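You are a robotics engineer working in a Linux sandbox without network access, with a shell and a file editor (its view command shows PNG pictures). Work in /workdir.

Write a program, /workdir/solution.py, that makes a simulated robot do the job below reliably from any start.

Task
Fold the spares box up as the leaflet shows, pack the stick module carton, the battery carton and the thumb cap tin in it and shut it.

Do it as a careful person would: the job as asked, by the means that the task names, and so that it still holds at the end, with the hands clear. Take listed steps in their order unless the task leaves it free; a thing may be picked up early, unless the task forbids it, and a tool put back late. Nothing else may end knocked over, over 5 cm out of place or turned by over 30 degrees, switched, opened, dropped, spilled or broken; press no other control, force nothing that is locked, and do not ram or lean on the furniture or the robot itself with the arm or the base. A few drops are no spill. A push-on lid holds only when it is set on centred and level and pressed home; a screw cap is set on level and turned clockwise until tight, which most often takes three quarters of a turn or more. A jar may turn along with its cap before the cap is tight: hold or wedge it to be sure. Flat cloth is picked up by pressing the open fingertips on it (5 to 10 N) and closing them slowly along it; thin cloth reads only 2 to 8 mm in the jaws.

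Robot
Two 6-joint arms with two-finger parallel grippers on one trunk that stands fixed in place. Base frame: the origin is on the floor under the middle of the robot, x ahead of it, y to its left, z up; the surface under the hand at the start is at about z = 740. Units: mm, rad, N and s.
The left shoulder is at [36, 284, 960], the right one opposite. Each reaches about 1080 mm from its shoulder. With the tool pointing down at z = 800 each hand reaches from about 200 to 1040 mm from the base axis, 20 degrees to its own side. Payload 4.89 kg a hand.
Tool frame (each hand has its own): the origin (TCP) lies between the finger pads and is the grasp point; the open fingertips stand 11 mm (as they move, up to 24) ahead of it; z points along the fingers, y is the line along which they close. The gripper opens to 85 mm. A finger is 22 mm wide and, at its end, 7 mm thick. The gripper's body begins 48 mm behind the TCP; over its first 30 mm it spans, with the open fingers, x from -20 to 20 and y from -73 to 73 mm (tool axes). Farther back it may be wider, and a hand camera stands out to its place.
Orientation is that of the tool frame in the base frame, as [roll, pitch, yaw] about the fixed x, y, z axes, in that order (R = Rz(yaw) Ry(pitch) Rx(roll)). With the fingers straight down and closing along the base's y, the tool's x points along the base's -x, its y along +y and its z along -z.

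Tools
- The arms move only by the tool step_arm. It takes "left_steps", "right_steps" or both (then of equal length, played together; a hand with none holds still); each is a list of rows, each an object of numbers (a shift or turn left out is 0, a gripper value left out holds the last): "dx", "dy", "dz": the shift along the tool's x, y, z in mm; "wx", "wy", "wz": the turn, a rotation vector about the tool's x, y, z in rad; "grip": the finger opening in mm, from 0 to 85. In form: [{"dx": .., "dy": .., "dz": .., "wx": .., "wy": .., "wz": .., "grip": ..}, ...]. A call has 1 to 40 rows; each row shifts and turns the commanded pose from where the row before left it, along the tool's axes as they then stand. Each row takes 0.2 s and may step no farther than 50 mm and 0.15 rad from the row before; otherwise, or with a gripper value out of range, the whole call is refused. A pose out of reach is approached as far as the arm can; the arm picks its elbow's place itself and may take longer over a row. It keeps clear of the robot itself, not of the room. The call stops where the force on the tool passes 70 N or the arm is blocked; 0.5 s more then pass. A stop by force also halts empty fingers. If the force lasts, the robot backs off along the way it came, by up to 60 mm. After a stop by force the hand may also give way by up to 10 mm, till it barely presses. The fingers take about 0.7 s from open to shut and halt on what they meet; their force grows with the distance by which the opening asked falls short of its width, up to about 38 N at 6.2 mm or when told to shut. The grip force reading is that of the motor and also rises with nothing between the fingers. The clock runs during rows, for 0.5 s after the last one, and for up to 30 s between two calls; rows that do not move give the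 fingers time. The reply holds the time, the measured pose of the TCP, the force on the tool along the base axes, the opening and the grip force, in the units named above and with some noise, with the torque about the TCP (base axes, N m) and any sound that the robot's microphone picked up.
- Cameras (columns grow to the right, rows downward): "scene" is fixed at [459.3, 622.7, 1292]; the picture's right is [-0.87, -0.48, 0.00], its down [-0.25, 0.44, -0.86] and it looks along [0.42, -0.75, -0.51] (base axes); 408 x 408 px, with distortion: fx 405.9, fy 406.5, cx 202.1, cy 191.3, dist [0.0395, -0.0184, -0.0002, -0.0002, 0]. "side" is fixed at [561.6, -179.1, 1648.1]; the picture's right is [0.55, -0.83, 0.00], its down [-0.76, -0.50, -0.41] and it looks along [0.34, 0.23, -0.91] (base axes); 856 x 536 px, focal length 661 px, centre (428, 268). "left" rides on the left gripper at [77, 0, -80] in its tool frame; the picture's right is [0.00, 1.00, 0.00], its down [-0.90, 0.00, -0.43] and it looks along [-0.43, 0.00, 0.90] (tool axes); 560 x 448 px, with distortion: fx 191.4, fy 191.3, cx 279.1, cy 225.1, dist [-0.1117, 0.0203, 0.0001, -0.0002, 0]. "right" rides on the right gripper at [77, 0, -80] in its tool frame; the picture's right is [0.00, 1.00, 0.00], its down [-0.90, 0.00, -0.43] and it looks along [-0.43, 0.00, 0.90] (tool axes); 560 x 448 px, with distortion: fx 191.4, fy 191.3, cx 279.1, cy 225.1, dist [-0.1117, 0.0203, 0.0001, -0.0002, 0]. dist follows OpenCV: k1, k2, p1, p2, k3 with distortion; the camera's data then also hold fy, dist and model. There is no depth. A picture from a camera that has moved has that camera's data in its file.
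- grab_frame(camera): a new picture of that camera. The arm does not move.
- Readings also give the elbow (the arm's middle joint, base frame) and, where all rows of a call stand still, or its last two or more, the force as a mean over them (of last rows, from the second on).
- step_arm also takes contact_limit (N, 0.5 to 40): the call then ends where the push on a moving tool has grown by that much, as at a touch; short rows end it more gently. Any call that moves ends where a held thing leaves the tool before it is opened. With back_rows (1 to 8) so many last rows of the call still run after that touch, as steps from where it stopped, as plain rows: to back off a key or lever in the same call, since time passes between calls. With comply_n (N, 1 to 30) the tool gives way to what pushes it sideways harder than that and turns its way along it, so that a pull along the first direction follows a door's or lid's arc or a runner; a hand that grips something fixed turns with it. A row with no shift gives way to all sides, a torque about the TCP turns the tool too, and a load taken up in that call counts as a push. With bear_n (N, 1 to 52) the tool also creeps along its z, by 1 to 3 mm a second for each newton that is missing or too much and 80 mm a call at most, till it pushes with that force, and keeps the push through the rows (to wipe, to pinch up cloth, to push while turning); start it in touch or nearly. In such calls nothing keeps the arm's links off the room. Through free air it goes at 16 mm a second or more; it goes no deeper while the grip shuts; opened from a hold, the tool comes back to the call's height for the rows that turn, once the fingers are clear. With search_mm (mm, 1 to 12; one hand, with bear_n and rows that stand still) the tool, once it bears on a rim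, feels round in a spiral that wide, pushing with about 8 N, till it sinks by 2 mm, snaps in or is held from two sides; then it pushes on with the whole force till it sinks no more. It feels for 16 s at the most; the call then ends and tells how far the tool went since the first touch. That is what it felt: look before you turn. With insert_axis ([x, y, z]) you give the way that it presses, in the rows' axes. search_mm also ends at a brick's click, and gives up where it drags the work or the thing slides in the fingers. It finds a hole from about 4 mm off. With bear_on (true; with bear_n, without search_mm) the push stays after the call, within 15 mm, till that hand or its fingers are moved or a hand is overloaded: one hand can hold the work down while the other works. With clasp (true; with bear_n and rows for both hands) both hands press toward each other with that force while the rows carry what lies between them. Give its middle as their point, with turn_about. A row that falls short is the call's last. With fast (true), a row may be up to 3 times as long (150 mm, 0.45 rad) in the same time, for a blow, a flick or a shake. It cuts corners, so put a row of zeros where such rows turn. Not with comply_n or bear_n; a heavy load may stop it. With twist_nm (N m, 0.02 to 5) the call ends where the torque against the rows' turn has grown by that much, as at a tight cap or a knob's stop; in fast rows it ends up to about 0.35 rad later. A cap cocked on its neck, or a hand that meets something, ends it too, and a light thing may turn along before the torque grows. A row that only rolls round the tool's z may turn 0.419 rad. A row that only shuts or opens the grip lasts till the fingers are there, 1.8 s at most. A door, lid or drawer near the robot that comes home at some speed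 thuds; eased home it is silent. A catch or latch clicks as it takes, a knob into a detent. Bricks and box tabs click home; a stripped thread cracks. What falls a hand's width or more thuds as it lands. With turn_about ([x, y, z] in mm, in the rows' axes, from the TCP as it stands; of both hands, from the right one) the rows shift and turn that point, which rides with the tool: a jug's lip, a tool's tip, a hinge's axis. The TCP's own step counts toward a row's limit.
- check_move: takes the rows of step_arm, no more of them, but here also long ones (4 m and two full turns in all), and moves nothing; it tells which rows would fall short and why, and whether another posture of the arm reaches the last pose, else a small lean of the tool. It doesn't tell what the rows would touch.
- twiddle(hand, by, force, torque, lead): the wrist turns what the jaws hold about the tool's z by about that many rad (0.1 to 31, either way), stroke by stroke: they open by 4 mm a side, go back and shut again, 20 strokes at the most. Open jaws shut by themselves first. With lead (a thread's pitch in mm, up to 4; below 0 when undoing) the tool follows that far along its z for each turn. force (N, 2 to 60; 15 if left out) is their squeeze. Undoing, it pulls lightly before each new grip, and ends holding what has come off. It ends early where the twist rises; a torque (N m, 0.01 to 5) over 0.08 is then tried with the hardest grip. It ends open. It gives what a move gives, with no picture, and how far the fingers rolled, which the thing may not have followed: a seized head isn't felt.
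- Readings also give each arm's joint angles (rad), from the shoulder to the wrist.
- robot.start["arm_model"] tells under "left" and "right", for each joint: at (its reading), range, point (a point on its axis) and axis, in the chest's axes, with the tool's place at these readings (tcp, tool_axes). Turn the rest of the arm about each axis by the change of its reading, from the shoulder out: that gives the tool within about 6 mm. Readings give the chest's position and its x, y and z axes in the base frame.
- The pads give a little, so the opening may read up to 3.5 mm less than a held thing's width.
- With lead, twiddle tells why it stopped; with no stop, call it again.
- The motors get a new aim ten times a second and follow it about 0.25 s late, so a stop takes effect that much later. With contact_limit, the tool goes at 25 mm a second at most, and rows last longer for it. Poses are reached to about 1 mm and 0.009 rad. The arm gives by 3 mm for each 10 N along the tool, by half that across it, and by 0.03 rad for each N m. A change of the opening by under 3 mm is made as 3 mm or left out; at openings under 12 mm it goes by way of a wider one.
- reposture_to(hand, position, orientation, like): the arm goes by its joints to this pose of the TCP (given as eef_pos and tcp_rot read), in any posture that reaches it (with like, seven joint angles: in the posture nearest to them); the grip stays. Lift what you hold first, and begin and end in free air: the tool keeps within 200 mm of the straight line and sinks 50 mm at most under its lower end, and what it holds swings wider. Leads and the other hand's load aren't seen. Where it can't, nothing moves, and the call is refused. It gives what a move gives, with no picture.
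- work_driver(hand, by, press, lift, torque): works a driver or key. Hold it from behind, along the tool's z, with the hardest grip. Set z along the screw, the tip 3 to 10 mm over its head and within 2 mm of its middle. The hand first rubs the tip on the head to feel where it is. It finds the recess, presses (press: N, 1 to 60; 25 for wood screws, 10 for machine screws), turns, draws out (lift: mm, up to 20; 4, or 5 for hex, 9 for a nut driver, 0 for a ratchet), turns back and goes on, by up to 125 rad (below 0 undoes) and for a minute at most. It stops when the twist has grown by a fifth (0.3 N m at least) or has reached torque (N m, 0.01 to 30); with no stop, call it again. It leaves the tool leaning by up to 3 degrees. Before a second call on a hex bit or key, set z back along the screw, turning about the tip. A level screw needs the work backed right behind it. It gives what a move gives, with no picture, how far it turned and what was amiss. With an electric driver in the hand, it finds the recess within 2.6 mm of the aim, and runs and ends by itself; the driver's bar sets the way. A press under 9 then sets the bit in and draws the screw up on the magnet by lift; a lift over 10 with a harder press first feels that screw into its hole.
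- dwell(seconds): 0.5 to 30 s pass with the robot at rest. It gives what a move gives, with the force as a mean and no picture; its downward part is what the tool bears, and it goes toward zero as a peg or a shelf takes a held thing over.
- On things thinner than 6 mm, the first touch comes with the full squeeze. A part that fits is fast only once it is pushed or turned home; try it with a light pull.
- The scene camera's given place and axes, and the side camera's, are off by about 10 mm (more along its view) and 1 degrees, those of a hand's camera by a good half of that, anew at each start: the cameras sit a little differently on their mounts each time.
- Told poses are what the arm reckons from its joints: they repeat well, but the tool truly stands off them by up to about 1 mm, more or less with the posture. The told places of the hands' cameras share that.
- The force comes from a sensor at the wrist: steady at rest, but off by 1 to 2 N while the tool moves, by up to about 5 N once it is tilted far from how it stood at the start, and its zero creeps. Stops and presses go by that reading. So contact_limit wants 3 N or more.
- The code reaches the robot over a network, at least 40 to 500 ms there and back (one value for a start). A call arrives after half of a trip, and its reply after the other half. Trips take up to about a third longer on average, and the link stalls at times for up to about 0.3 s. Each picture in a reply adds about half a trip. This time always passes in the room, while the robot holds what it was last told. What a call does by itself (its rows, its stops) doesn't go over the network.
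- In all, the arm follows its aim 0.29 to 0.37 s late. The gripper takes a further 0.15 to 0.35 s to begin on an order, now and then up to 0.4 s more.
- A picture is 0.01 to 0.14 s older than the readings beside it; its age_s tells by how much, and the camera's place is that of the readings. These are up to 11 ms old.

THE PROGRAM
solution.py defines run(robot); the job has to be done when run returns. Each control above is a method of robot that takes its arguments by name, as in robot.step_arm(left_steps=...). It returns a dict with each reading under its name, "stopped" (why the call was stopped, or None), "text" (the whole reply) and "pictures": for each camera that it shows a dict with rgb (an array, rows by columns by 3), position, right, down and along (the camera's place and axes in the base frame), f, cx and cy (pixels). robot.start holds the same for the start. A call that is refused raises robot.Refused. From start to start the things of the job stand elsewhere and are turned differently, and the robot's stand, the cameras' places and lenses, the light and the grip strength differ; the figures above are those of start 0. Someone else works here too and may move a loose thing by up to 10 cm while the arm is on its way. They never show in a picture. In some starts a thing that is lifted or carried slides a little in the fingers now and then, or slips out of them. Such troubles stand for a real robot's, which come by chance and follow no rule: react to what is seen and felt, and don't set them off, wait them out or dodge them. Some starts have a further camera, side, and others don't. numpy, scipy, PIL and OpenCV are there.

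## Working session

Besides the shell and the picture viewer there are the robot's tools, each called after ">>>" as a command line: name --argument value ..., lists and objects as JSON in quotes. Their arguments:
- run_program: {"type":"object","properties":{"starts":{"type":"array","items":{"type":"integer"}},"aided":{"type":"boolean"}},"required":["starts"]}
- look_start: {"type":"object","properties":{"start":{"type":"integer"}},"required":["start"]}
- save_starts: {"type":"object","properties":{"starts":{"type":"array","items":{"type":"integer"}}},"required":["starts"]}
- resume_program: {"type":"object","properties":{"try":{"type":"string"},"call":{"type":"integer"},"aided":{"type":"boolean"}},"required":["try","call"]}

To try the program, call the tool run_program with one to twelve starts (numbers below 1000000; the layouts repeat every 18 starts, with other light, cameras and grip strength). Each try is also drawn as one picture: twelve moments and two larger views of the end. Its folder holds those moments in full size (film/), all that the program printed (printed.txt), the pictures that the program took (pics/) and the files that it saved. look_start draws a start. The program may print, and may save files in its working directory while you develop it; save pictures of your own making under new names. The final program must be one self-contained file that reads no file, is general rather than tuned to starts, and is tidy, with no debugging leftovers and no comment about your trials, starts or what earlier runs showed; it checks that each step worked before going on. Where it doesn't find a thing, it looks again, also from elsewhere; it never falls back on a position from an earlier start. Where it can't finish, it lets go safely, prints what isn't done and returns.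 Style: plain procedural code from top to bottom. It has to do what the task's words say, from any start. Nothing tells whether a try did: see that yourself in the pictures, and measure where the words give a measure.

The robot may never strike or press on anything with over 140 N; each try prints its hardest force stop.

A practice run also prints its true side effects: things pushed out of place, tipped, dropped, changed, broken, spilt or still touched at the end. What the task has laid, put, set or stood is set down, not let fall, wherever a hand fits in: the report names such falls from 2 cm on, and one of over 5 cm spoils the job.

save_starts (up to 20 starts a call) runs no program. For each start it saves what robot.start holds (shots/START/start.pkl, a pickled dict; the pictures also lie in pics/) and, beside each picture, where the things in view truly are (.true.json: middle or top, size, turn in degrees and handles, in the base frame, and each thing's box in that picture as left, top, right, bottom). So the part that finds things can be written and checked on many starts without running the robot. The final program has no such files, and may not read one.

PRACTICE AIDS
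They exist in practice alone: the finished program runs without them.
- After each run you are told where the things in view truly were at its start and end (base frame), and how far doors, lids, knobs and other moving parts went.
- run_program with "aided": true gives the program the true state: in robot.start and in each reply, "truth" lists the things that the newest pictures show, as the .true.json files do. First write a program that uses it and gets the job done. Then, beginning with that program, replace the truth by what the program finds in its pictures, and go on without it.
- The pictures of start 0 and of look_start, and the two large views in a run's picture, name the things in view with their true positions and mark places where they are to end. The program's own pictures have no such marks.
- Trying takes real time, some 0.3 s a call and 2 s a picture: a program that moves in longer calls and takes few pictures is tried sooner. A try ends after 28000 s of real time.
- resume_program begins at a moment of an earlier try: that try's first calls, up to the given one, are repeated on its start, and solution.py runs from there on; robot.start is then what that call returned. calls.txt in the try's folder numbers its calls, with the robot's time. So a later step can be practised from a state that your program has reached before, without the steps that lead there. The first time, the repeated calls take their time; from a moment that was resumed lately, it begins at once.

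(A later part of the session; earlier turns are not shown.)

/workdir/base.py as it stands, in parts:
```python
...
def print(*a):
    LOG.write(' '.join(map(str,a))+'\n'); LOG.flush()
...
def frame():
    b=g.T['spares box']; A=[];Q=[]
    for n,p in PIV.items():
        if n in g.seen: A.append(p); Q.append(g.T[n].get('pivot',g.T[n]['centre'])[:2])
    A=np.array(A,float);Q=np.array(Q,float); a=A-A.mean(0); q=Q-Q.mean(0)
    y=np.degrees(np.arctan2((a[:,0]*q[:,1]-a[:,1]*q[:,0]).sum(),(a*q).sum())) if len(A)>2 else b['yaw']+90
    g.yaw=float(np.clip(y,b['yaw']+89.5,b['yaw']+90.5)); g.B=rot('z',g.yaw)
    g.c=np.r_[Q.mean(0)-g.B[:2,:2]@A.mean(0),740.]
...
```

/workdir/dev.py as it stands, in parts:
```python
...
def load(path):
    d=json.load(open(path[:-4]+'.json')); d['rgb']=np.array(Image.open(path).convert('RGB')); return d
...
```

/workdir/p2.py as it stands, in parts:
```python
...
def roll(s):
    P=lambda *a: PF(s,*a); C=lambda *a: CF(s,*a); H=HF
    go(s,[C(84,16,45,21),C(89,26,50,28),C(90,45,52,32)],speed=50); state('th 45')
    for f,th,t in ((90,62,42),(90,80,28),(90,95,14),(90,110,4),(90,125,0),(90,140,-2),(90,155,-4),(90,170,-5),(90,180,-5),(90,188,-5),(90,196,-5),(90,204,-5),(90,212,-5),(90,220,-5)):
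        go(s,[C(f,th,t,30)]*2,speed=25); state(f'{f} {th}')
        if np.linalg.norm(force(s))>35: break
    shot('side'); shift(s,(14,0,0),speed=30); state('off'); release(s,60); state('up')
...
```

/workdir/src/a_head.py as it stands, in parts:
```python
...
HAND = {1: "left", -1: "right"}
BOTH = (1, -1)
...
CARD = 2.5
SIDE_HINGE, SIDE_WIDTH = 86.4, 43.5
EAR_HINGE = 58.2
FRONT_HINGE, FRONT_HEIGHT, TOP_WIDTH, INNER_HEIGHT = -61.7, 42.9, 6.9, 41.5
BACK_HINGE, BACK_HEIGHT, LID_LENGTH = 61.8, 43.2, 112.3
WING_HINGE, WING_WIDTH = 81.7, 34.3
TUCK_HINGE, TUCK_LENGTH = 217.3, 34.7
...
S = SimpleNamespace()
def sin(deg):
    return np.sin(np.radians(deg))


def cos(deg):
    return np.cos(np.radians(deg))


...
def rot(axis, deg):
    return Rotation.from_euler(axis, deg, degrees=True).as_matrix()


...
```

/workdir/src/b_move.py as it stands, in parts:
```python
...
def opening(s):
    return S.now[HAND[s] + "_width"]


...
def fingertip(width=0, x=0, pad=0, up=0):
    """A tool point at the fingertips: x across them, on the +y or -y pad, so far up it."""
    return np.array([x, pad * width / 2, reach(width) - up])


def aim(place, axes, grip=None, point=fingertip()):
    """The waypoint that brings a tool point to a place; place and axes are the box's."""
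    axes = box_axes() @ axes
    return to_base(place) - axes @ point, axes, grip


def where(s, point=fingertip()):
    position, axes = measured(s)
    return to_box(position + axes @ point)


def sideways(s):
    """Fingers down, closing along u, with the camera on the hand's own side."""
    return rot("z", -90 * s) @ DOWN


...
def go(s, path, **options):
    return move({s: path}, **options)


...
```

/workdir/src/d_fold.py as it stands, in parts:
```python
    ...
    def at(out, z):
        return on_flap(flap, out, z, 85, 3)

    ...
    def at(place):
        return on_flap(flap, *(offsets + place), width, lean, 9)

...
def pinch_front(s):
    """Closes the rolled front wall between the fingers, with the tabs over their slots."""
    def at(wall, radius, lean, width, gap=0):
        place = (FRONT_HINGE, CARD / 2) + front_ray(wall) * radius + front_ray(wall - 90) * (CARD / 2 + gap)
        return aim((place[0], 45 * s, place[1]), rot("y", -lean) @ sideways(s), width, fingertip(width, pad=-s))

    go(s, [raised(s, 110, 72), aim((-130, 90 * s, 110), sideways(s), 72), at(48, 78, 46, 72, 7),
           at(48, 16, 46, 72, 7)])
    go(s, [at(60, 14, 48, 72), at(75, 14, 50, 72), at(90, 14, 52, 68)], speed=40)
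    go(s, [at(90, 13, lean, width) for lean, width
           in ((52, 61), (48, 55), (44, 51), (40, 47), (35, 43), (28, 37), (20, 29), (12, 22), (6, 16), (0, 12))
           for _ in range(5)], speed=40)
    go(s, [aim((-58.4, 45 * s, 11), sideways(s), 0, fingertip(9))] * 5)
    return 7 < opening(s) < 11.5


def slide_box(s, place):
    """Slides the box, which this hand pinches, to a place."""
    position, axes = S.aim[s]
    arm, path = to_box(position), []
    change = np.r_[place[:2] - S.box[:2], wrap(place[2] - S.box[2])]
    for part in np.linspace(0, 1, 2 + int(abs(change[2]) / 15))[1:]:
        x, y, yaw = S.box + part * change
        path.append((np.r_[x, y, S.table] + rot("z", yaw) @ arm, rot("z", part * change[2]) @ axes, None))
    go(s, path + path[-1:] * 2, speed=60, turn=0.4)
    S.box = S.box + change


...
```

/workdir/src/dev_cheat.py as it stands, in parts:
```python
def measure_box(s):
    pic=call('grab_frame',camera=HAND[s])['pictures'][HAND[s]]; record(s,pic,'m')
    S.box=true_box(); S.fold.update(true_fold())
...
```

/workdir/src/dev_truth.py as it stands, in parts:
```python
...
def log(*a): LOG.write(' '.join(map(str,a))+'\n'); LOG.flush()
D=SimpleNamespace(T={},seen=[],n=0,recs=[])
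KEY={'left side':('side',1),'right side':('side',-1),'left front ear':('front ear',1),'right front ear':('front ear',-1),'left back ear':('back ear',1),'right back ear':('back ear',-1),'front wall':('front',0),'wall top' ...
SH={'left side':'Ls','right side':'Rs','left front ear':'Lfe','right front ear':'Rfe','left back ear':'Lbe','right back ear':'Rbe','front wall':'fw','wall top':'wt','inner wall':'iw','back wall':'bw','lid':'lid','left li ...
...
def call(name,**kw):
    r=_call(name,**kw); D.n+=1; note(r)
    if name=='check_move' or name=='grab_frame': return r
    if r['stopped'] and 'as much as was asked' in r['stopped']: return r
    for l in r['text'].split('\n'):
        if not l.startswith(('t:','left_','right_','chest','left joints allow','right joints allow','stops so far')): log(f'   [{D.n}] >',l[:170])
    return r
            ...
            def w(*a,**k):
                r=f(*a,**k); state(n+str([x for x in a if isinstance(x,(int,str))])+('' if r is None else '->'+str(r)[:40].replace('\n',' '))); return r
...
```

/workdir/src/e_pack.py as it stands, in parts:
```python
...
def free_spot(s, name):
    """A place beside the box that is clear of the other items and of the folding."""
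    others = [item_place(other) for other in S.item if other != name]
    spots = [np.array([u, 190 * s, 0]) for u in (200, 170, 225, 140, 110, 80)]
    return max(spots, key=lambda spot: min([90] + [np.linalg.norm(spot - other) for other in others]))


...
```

```bash
cd /workdir && for r in 11 14 3; do sed -n '/roll_front/,/pinch_front/p' runs/051_start$r/log.txt | cut -c1-230; done; grep -h "^ *\[2[0-5][0-9]\]" runs/051_start11/log.txt | grep "stopped\|pinch" | cut -c1-220
```

```text
[190] roll_front[1] t=373 box=[633.2,19.8,0.8]/0 Ls=84 Rs=92 Lfe=88 Rfe=90 Lbe=88 Rbe=88 fw=51 wt=41 iw=58 |l [-27,22,98] F[0,2,0] w0.0 |r [16,-47,13] F[-8,-1,52] w86.4
   [193] > stopped in row 21 (left hand): the held thing left the tool; the commanded pose is now the measured one
[195] pinch_front[1]->False t=395 box=[633.8,19.6,0.6]/0 Ls=92 Rs=92 Lfe=98 Rfe=90 Lbe=88 Rbe=88 fw=74 wt=13 iw=111 bw=1 |l [-53,44,38] F[9,1,0] w42.9 |r [16,-48,13] F[-8,-2,52] w86.4
[196] roll_front[1] t=458 box=[635.8,20.6,-0.6]/0 Ls=85 Rs=92 Lfe=88 Rfe=90 Lbe=88 Rbe=88 fw=51 wt=42 iw=60 |l [-27,22,98] F[0,-2,-2] w0.0 |r [18,-48,15] F[-7,-3,52] w83.2
   [199] > stopped in row 40 (left hand): the held thing left the tool; the commanded pose is now the measured one
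[201] pinch_front[1]->True t=482 box=[636.4,20.8,-1.0]/0 Ls=89 Rs=92 Lfe=90 Rfe=90 Lbe=88 Rbe=88 fw=90 wt=68 iw=112 |l [-57,45,38] F[5,-1,8] w9.3 |r [19,-48,15] F[-6,-1,52] w83.2
[162] roll_front[1] t=375 box=[633.8,20.6,-1.3]/0 Ls=85 Rs=92 Lfe=88 Rfe=90 Lbe=88 Rbe=88 fw=51 wt=43 iw=59 |l [-27,22,98] F[0,0,-1] w0.0 |r [17,-48,15] F[-3,-1,54] w82.4
   [165] > stopped in row 24 (left hand): the held thing left the tool; the commanded pose is now the measured one
   [166] > stopped in row 19 (left hand): the held thing left the tool; the commanded pose is now the measured one
[168] pinch_front[1]->True t=399 box=[634.6,20.6,-1.5]/0 Ls=88 Rs=92 Lfe=90 Rfe=90 Lbe=88 Rbe=88 fw=90 wt=68 iw=112 |l [-58,45,37] F[2,2,5] w9.2 |r [17,-48,15] F[-4,-1,53] w82.0
[224] pinch_front[1]->False t=468 box=[635.6,19.8,0.2]/0 Ls=92 Rs=92 Lfe=97 Rfe=90 Lbe=88 Rbe=88 fw=73 wt=13 iw=111 |l [-55,44,38] F[12,-2,0] w43.2 |r [16,-48,13] F[-9,0,52] w86.4
   [228] > stopped in row 2 (right hand): the held thing left the tool; the commanded pose is now the measured one
[253] pinch_front[1]->False t=544 box=[636.6,19.6,-0.4]/0 Ls=92 Rs=92 Lfe=103 Rfe=90 Lbe=88 Rbe=88 fw=68 wt=17 iw=106 bw=1 |l [-56,45,36] F[9,-2,0] w44.0 |r [17,-47,13] F[-5,-1,50] w86.4
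   [257] > stopped in row 3 (right hand): the held thing left the tool; the commanded pose is now the measured one
```

```bash
cd /workdir; python3 - <<'E'
p='src/d_fold.py'; s=open(p).read()
old=s[s.index("    go(s, [at(90, 13, lean, width) for lean, width\n"):s.index("def slide_box")]
new='''    for lean, width in ((52, 61), (48, 54), (44, 50), (40, 46), (35, 42), (28, 36), (20, 29), (12, 22), (6, 16),
                        (0, 12)):
        go(s, [at(90, 13, lean, width)] * 3, speed=40)
        if opening(s) > width + 4:
            return False
    go(s, [aim((-58.4, 45 * s, 11), sideways(s), 0, fingertip(9))] * 5)
    return 7 < opening(s) < 11.5


'''
s=s.replace(old,new); open(p,'w').write(s)
p='src/e_pack.py'; s=open(p).read()
s=s.replace("spots = [np.array([u, 190 * s, 0]) for u in (200, 170, 225, 140, 110, 80)]","spots = [np.array([u, v * s, 0]) for u, v in ((200, 190), (170, 190), (225, 190), (140, 205), (110, 212))]")
open(p,'w').write(s)
import pickle,glob,numpy as np,cv2
from PIL import Image
rows=[]
for f in ('runs/051_start11/look_0005.pkl','runs/051_start3/look_0005.pkl','runs/051_start14/look_0005.pkl'):
    f=sorted(glob.glob(f[:-13]+'look*.pkl'))[2]
    rgb=pickle.load(open(f,'rb'))['pic']['rgb'][:300,60:500]; L=np.log(cv2.GaussianBlur(rgb.astype(np.float32),(0,0),1)+8)
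    def n(x,k): 
        m=np.median(x[100:200,150:300]); return np.dstack([np.clip(128+(x-m)*k,0,255).astype(np.uint8)]*3)
    rows.append(np.hstack([rgb,n(L[...,2]-L[...,0],700),n(L[...,1]-L[...,0],1500),n(L[...,1],600)]))
Image.fromarray(np.vstack(rows)).save('v/a.png')
E
```

```text
(no output)
```

View /workdir/v/a.png

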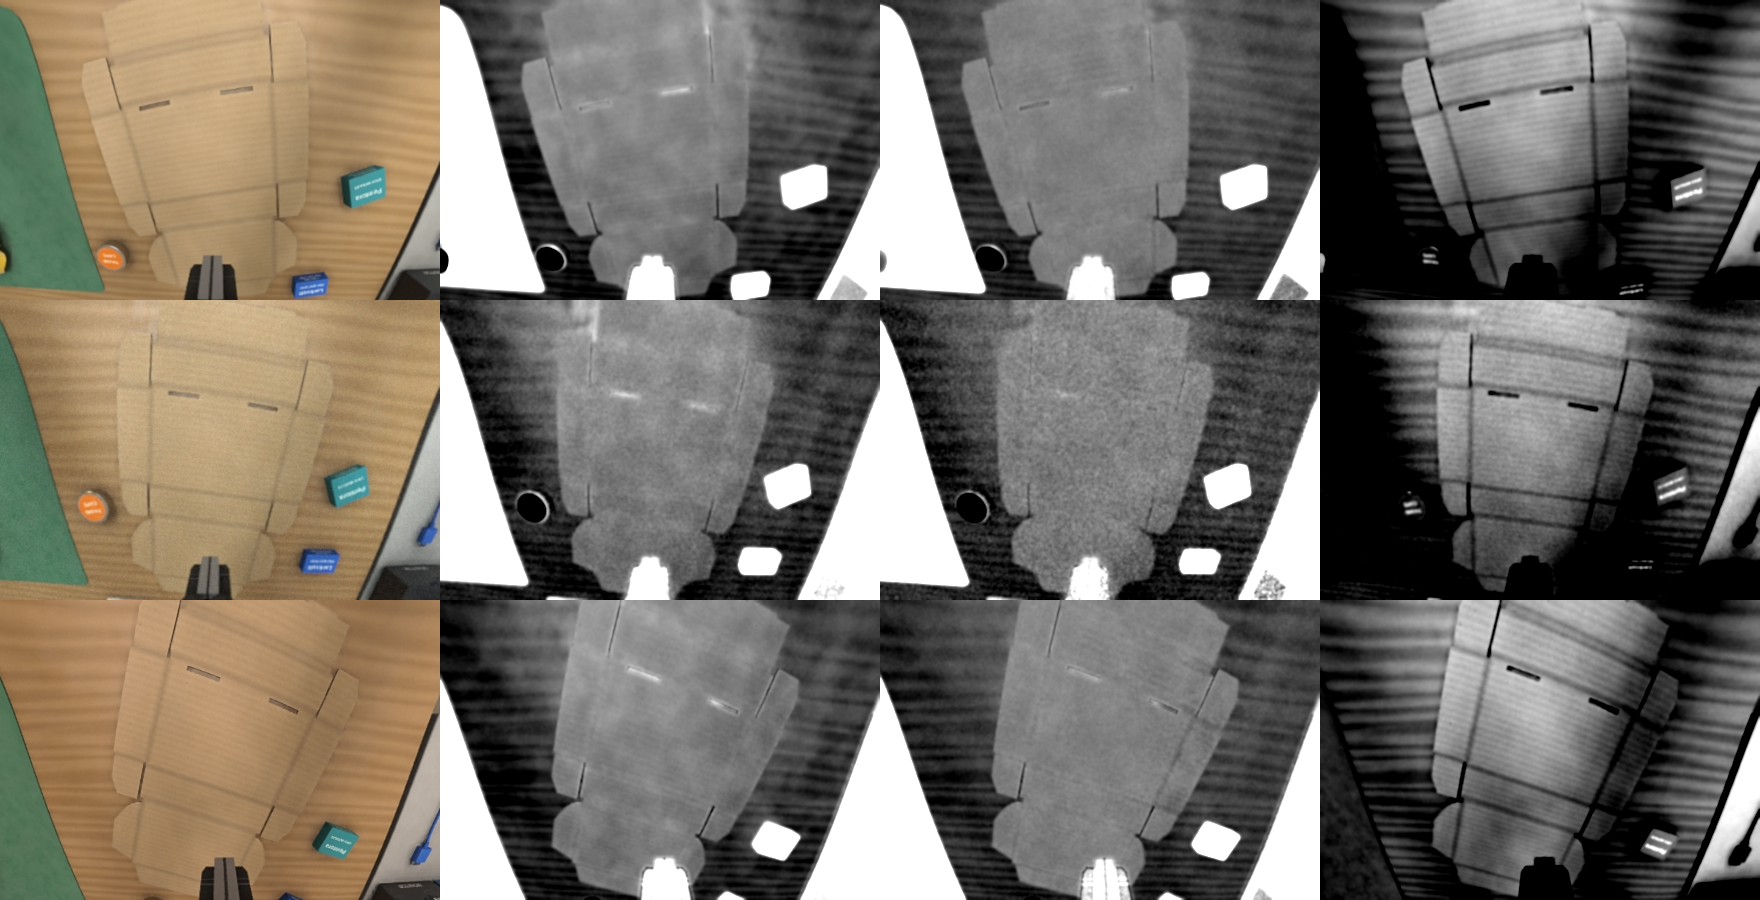

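```bash
cd /workdir && cat > src/c_vision.py <<'E'
# ---------------------------------------------------------------- seeing the box

def die_cut():
    """The hinged panels, parents first: parent, crease and cut edges, as they lie in the flat blank."""
    def both_ways(*half):
        return [(u, -v) for u, v in half[::-1]] + list(half)

    def across(u, half_width):
        return both_ways((u, half_width))

    def two_edges(*edge):
        return [edge, [(u, -v) for u, v in edge]]

    top, inner = FRONT_HINGE - FRONT_HEIGHT, FRONT_HINGE - FRONT_HEIGHT - TOP_WIDTH
    lid, rim = BACK_HINGE + BACK_HEIGHT, SIDE_HINGE + SIDE_WIDTH
    panels = {
        ("front", 0): (FLOOR, across(FRONT_HINGE, 86), two_edges((-66, 87), (top, 87))),
        ("top", 0): (("front", 0), across(top, 86), two_edges((top, 87), (inner, 87))),
        ("inner", 0): (("top", 0), across(inner, 82), [both_ways((-153, 82.5), (inner, 82.5))]),
        ("back", 0): (FLOOR, across(BACK_HINGE, 86), two_edges((66, 87), (lid, 87))),
        ("lid", 0): (("back", 0), across(lid, 81), two_edges((210, WING_HINGE), (TUCK_HINGE, WING_HINGE))),
        ("flap", 0): (("lid", 0), across(TUCK_HINGE, 76), [both_ways((252, 65), (TUCK_HINGE, 76))]),
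    }
    for s in BOTH:
        for name, parent, crease, edge in (
                ("side", FLOOR, [(-EAR_HINGE, SIDE_HINGE), (EAR_HINGE, SIDE_HINGE)],
                 [(-EAR_HINGE, rim), (EAR_HINGE, rim)]),
                ("front ear", ("side", s), [(-EAR_HINGE, 89), (-EAR_HINGE, 127.5)],
                 [(-EAR_HINGE, 127.5), (-102.5, 127.5), (-114.5, 119.5), (-114.5, 89)]),
                ("back ear", ("side", s), [(EAR_HINGE, 89), (EAR_HINGE, 127.5)],
                 [(EAR_HINGE, 127.5), (96, 127.5), (108, 119.5), (108, 89)]),
                ("wing", ("lid", 0), [(110, WING_HINGE), (210, WING_HINGE)],
                 [(110, WING_HINGE), (112, 88), (124, 103), (148, 116), (197, 116), (210, WING_HINGE)])):
            panels[name, s] = parent, np.multiply(crease, (1, s)), [np.multiply(edge, (1, s))]
    return panels


def model_of(panels):
    """Hinges and outlines of the panels, and marks to look for along their creases, edges and slots."""
    model = SimpleNamespace(keys=[FLOOR] + list(panels), parent=[0], pivot=[None], axis=[None], outline=[None])
    marks = []

    def mark(index, kind, start, end, middle):
        start, end = np.array(start, float), np.array(end, float)
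        length = np.linalg.norm(end - start)
        along = (end - start) / length
        outward = np.array([along[1], -along[0]])
        outward *= np.sign(outward @ (start - middle))
        count = int(length / 8.5)
        for i in range(count):
            marks.append(np.r_[index, kind, start + (end - start) * (i + 0.5) / count, 0, along, 0, outward, 0])
        return outward

    for s in BOTH:
        mark(0, SLOT, (-55, 30 * s), (-55, 65 * s), (0, 0))
    for index, (parent, crease, edges) in enumerate(panels.values(), 1):
        outline = cv2.convexHull(np.vstack([crease] + edges).astype(np.float32))[:, 0].astype(float)
        inward = mark(index, CREASE, *crease, outline.mean(0))
        for edge in edges:
            for start, end in zip(edge[:-1], edge[1:]):
                mark(index, CUT, start, end, outline.mean(0))
        model.parent.append(model.keys.index(parent))
        model.pivot.append(np.r_[crease[0], 0])
        model.axis.append(np.array([-inward[1], inward[0], 0]))
        model.outline.append(outline)
    marks = np.array(marks)
    model.panel, model.kind = marks[:, 0].astype(int), marks[:, 1].astype(int)
    model.point, model.along, model.outward = marks[:, 2:5], marks[:, 5:8], marks[:, 8:11]
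    return model


FLOOR = ("floor", 0)
SLOT, CREASE, CUT = range(3)
LINE, STEP, FLUTES = range(3)
MODEL = model_of(die_cut())


def panel_poses(fold):
    axes, origins = [np.eye(3)], [np.array([0, 0, CARD / 2])]
    turns = Rotation.from_rotvec([np.radians(fold[key]) * axis
                                  for key, axis in zip(MODEL.keys[1:], MODEL.axis[1:])]).as_matrix()
    for parent, pivot, turn in zip(MODEL.parent[1:], MODEL.pivot[1:], turns):
        origins.append(origins[parent] + axes[parent] @ (pivot - turn @ pivot))
        axes.append(axes[parent] @ turn)
    return np.array(axes), np.array(origins)


def posed(poses, panel, vectors, points=False):
    """Vectors or points of the flat blank as they stand in the folded box."""
    return np.einsum("nij,nj->ni", poses[0][panel], vectors) + (poses[1][panel] if points else 0)


def camera(view, mount=None):
    """The place and the axes of a view's camera, with the error of its mount taken out."""
    mount = S.mount[view.hand] if mount is None else mount
    turn = Rotation.from_rotvec(np.radians(mount[3:])).as_matrix()
    return view.place + view.axes @ mount[:3], view.axes @ turn


def project(view, points, mount=None):
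    """The pixels of points of the base frame."""
    place, axes = camera(view, mount)
    x, y, z = np.moveaxis((points - place) @ axes, -1, 0)
    z = np.maximum(z, np.hypot(x, y) / 2.4 + 1e-6)
    x, y = x / z, y / z
    k1, k2, p1, p2, k3 = view.dist
    r2 = x * x + y * y
    scale = 1 + r2 * (k1 + r2 * (k2 + r2 * k3))
    return np.stack([x * scale + 2 * p1 * x * y + p2 * (r2 + 2 * x * x),
                     y * scale + 2 * p2 * x * y + p1 * (r2 + 2 * y * y)], -1) * view.focal + view.centre


def sample(image, pixels):
    """The image's values at whole pixels, and zero outside it."""
    x, y = np.moveaxis(np.rint(pixels).astype(int), -1, 0)
    inside = (x >= 0) & (x < image.shape[1]) & (y >= 0) & (y < image.shape[0])
    return image[y * inside, x * inside] * inside


def view_from(s, picture):
    light = np.log(picture["rgb"].astype(np.float32) + 8)
    return SimpleNamespace(
        hand=s, light=light, place=np.array(picture["position"], float),
        axes=np.array([picture[axis] for axis in ("right", "down", "along")], float).T,
        focal=np.array([picture["f"], picture.get("fy", picture["f"])]),
        centre=np.array([picture["cx"], picture["cy"]]), dist=picture.get("dist", np.zeros(5)))


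def take_view(s):
    return view_from(s, call("grab_frame", camera=HAND[s])["pictures"][HAND[s]])


def with_cues(view):
    """Adds how much each pixel looks like a dark line, a step or a fluted edge, in twelve directions."""
    bright, pale = view.light[..., :2].mean(2), view.light[..., 2] - view.light[..., 0]
    smooth = cv2.GaussianBlur(np.dstack([bright, pale]), (0, 0), 1.2)
    warm = smooth[..., 1] < np.percentile(smooth[..., 1], 85) - 0.25
    black = (smooth[..., 0] < np.median(smooth[..., 0][warm]) - 0.95) & ~warm
    hands = cv2.dilate(cv2.morphologyEx(black.astype(np.uint8), cv2.MORPH_OPEN, np.ones((5, 5))), np.ones((9, 9)))
    view.clear = hands == 0
    view.clear[:3], view.clear[-3:], view.clear[:, :3], view.clear[:, -3:] = False, False, False, False
    slope = [cv2.Sobel(cv2.GaussianBlur(bright, (0, 0), 0.7), -1, dx, 1 - dx, ksize=1) / 2 for dx in (1, 0)]
    y, x = np.mgrid[-10:11, -10:11]
    view.cues = np.zeros((3, 12) + bright.shape, np.float32)
    for i in range(12):
        across, along = x * cos(15 * i) + y * sin(15 * i), y * cos(15 * i) - x * sin(15 * i)

        def bell(width):
            weights = np.exp(-across ** 2 / (2 * width ** 2) - along ** 2 / 32)
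            return weights / weights.sum()

        line = cv2.filter2D(bright, -1, bell(3.2) - bell(1.2))
        edge = across * bell(1.1) / np.abs(across * bell(1.1)).sum() * 2
        step = np.hypot(cv2.filter2D(pale, -1, edge) / 0.05, cv2.filter2D(bright, -1, edge) / 0.12)
        ripple = slope[1] * cos(15 * i) - slope[0] * sin(15 * i)
        flutes = cv2.filter2D(np.abs(ripple), -1, bell(1.0)) - np.abs(cv2.filter2D(ripple, -1, bell(1.0)))
        for cue, strength in ((LINE, np.maximum(line, 0) / 0.014), (STEP, step), (FLUTES, flutes / 0.03)):
            view.cues[cue, i] = strength ** 2 / (1 + strength ** 2) * view.clear
    return view


def visible_marks(view, box, fold):
    """The marks that this view can show: their panels, places and directions, and the cue of each."""
    poses, panel = panel_poses(fold), MODEL.panel
    eye = (camera(view)[0] - np.r_[box[:2], S.table]) @ rot("z", box[2])
    middle = posed(poses, panel, MODEL.point, True)
    sight = (eye - middle) / np.linalg.norm(eye - middle, axis=1)[:, None]
    face, other = poses[0][panel, :, 2], poses[0][np.array(MODEL.parent)[panel], :, 2]
    facing, bend = np.sign((face * sight).sum(1)), (face * other).sum(1)
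    valley = (facing > 0) & ((other * sight).sum(1) > 0)
    end_on = (posed(poses, panel, MODEL.outward) * sight).sum(1) > 0.62

    cue = np.where(MODEL.kind == CUT, STEP, LINE)
    offset = face * facing[:, None] * CARD / 2
    fluted = (MODEL.kind == CUT) & end_on & (np.abs(MODEL.along[:, 0]) > 0.7)
    cue[fluted], offset[fluted] = FLUTES, 0
    corner = (MODEL.kind == CREASE) & (bend < cos(25))
    cue[corner] = STEP
    offset[corner] = ((face + other) * (np.where(valley, 1, -1) / (1.2 + bend))[:, None] * CARD / 2)[corner]

    points, shown = middle + offset, np.ones(len(panel), bool)
    for index, outline in enumerate(MODEL.outline[1:], 1):
        start, end = (points - poses[1][index]) @ poses[0][index], (eye - poses[1][index]) @ poses[0][index]
        part = start[:, 2] / (start[:, 2] - end[2] + 1e-9)
        hit = (start + part[:, None] * (end - start))[:, None, :2] - outline
        sides = np.roll(outline, -1, 0) - outline
        inside = (sides[:, 0] * hit[..., 1] - sides[:, 1] * hit[..., 0] > -np.hypot(*sides.T)).all(1)
        own = (panel == index) | (MODEL.kind == CREASE) & (np.array(MODEL.parent)[panel] == index)
        shown &= own | ~(inside & (part > 0.004) & (part < 1))
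    flat = MODEL.point + np.einsum("nji,nj->ni", poses[0][panel], offset)
    return SimpleNamespace(panel=panel[shown], point=flat[shown], along=MODEL.along[shown], cue=cue[shown])


def mark_pixels(view, marks, box, fold, mount=None, shift=np.zeros(3)):
    """Where the marks fall in the picture, and the directions across them there."""
    poses, axes = panel_poses(fold), rot("z", box[2])
    points = posed(poses, marks.panel, marks.point, True) @ axes.T + np.r_[box[:2], S.table] + shift
    pixels = project(view, points, mount)
    along = project(view, points + posed(poses, marks.panel, marks.along) @ axes.T, mount) - pixels
    return pixels, along[..., ::-1] * (1, -1) / (np.linalg.norm(along, axis=-1, keepdims=True) + 1e-9)


def cue_at(view, marks, pixels, across):
    """How well each mark shows at these pixels."""
    turn = np.rint(np.degrees(np.arctan2(across[..., 1], across[..., 0])) / 15).astype(int) % 12
    rows, columns = view.clear.shape
    x, y = np.clip(pixels[..., 0], 0, columns - 2), np.clip(pixels[..., 1], 0, rows - 2)
    return sum(view.cues[marks.cue, turn, y.astype(int) + j, x.astype(int) + i]
               * np.abs(1 - i - x % 1) * np.abs(1 - j - y % 1) for i in (0, 1) for j in (0, 1))


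def evidence(view, box, fold):
    """How much the picture speaks for this state of the box: the sum over its marks, and their count."""
    marks = visible_marks(view, box, fold)
    pixels, across = mark_pixels(view, marks, box, fold)
    strength = cue_at(view, marks, pixels + np.array([-1, 0, 1])[:, None, None] * across, across).max(0)
    clear = sample(view.clear, pixels)
    return (strength - 0.4)[clear].sum(), clear.sum()


def search_pose(view, box, fold, distance, angle, step):
    """The box pose near a given one whose marks show best."""
    grid = np.arange(-distance, distance + 0.1, step)
    shifts = np.stack(np.meshgrid(grid, grid, 0), -1).reshape(-1, 1, 3)
    marks = visible_marks(view, box, fold)
    best = -np.inf, box
    for turn in np.arange(-angle, angle + 0.1, step / 2):
        pixels, across = mark_pixels(view, marks, box + (0, 0, turn), fold, shift=shifts)
        score = (cue_at(view, marks, pixels, across) - 0.25 * sample(view.clear, pixels)).sum(1)
        if score.max() > best[0]:
            best = score.max(), box + np.r_[shifts[score.argmax(), 0, :2], turn]
    return best[1]


def match(view, box, fold, radius):
    """Finds each visible mark in the picture, within so many pixels across it."""
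    marks = visible_marks(view, box, fold)
    pixels, marks.across = mark_pixels(view, marks, box, fold)
    offsets = np.arange(-radius, radius + 0.1, 0.25)
    strength = cue_at(view, marks, pixels + offsets[:, None, None] * marks.across, marks.across)
    strength = strength / (1.05 - strength)
    peak = (strength * np.exp(-(offsets[:, None] / radius) ** 2 / 3)).argmax(0)
    height = strength[peak, np.arange(len(peak))]
    weights = np.maximum(strength - 0.6 * height, 0) * (np.abs(offsets[:, None] - offsets[peak]) < 2.1) + 1e-9
    marks.target = pixels + (offsets @ weights / weights.sum(0))[:, None] * marks.across
    marks.weight = np.sqrt(height / (1 + height)) * (height > 0.3) * (peak > 0) * (peak < len(offsets) - 1)
    return marks


def fit(views, matches, box, fold, fold_play=0, mounts=False):
    """The box pose that lays the marks on their matches; fold angles and camera mounts may give as well."""
    keys = MODEL.keys[1:] if fold_play else []

    def unpack(values):
        angles = {key: fold[key] + change for key, change in zip(keys, values[3:])}
        return values[:3], {**fold, **angles}, dict(zip(BOTH, values[-12:].reshape(2, 6))) if mounts else S.mount

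    def misfit(values):
        pose, angles, mount = unpack(values)
        errors = np.concatenate([
            ((mark_pixels(view, marks, pose, angles, mount[view.hand])[0] - marks.target) * marks.across).sum(1)
            * marks.weight for view, marks in zip(views, matches)])
        return np.r_[np.sign(errors) * np.sqrt(np.log1p((errors / 0.7) ** 2)), (values - start) / play]

    start = np.r_[box, np.zeros(len(keys) + 12 * mounts)]
    play = np.r_[30, 30, 10, [fold_play if abs(fold[key]) > 4 else 0.2 for key in keys],
                 [2, 2, 2, 0.25, 0.25, 0.25] * 2 * mounts]
    first = start + np.r_[np.zeros(len(start) - 12), S.mount[1], S.mount[-1]] if mounts else start
    return unpack(least_squares(misfit, first, x_scale=np.minimum(play, 1), max_nfev=12).x)


def refine(views, box, fold, fold_play=0):
    angles = fold
    for radius in (5, 3, 2):
        box, angles, _ = fit(views, [match(view, box, angles, radius) for view in views], box, fold, fold_play)
    return box, angles


def calibrate(views, boxes):
    """Finds the cameras' mounts and the flat blank's pose from several views of it."""
    box = np.median(boxes, 0)
    for radius in (6, 5, 3, 2, 2):
        matches = [match(view, pose, S.fold, radius) for view, pose in zip(views, boxes)]
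        box, _, S.mount = fit(views, matches, box, S.fold, mounts=True)
        boxes = [box] * len(views)
    return box


E
cat > vt.py <<'E'
import pickle,glob,time,sys
from PIL import Image
for f in ('a_head','b_move','c_vision'): exec(open(f'/workdir/src/{f}.py').read())
np.set_printoptions(suppress=True,precision=1,linewidth=200)
S.table=740.
def recs(run): return [pickle.load(open(f,'rb')) for f in sorted(glob.glob(f'/workdir/runs/{run}/look_*.pkl'))]
def V(r): return with_cues(view_from(r['s'],r['pic']))
FLAT={k:0. for k in MODEL.keys[1:]}
def draw(r,v,box,fold,sc=2):
    im=cv2.resize(r['pic']['rgb'],None,fx=sc,fy=sc,interpolation=cv2.INTER_CUBIC)
    m=visible_marks(v,box,fold); p,a=mark_pixels(v,m,box,fold); c=cue_at(v,m,p,a); cl=sample(v.clear,p)
    for q,k,x,ok in zip(p,m.cue,c,cl):
        col=[(0,0,255),(0,160,0),(255,0,255)][k] if x>.4 else (255,0,0)
        if ok: cv2.circle(im,tuple(int(t) for t in (q+.5)*sc*8-4),10,col,-1,cv2.LINE_AA,3)
    return im
def calib(run,verbose=True):
    R=[r for r in recs(run) if r['tag']=='m'][:8]; R=R[2:8] if R[1]['s']==-1 else R[:6]
    S.mount={s:np.zeros(6) for s in BOTH}; S.fold=dict(FLAT); vs=[V(r) for r in R]; t=time.time()
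    bs=[refine([v],search_pose(v,r['box']+(3,-3,1),FLAT,14,3,2),FLAT)[0] for v,r in zip(vs,R)]
    b=calibrate(vs,bs)
    if verbose: print(run,'err',b-R[0]['box'],S.mount,[ '%.2f'%np.divide(*evidence(v,b,FLAT)) for v in vs],round(time.time()-t,1))
    return R,vs,b
E
cat > t.py <<'E'
from vt import *
print(len(MODEL.panel))
acc=0;n=0
for run in ('046_start2','051_start3','051_start14','051_start11'):
    R,vs,b=calib(run)
    U,W=np.meshgrid(np.arange(-170,265,1/3.5),np.arange(140,-140,-1/3.5))
    P=np.stack([U,W,0*U+2.5],-1)@rot('z',b[2]).T+np.r_[b[:2],740]
    for v in vs:
        p=project(v,P).astype(np.float32); w=cv2.remap(v.clear.astype(np.float32),p[...,0],p[...,1],cv2.INTER_LINEAR)*(200/np.linalg.norm(P-v.place,axis=-1))**4
        L=cv2.remap(v.light,p[...,0],p[...,1],cv2.INTER_CUBIC); L-=np.median(L[350:600,450:750],axis=(0,1))
        acc=acc+L*w[...,None]; n=n+w
A=acc/(n[...,None]+1e-9); br=A[...,1]-cv2.GaussianBlur(A[...,1],(0,0),30)
im=np.clip(128+(br*500+(A[...,2]-A[...,0])*400)[...,None]+np.zeros(3),0,255).astype(np.uint8)
for p,k in zip(MODEL.point,MODEL.kind): cv2.circle(im,(int((p[0]+170)*3.5*8),int((140-p[1])*3.5*8)),10,(255,0,0),-1,cv2.LINE_AA,3)
Image.fromarray(im).save('v/a.png')
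E
python3 t.py
```

```text
341
046_start2 err [-0.5  0.1 -0.3] {1: array([ 1.3,  4.5,  5.2,  0.4, -0. ,  0.3]), -1: array([ -2.4,   2.6, -11.2,   0.4,   0.3,  -0. ])} ['0.31', '0.33', '0.32', '0.32', '0.33', '0.32'] 3.4
051_start3 err [-0.4  0.8 -0.4] {1: array([ 5.3, -2. , -8.7,  1. ,  0.1,  0.1]), -1: array([-2.3, -1. ,  9. ,  0. , -0.4,  0.1])} ['0.28', '0.24', '0.26', '0.30', '0.27', '0.28'] 3.3
051_start14 err [-0.2  0.   0.2] {1: array([-4.6, -1.7, 10.7,  0.3,  0.6,  0.4]), -1: array([-0.7, -0.8, -2. ,  0.6, -0.3, -0.2])} ['0.34', '0.36', '0.36', '0.35', '0.34', '0.36'] 3.3
051_start11 err [-0.8  0.   0. ] {1: array([ 4.1,  0.1,  6.1,  0.3, -0. , -0.2]), -1: array([-0.9, -1. ,  4.7,  0.1, -0.1,  0.2])} ['0.31', '0.28', '0.29', '0.31', '0.30', '0.30'] 3.0
```

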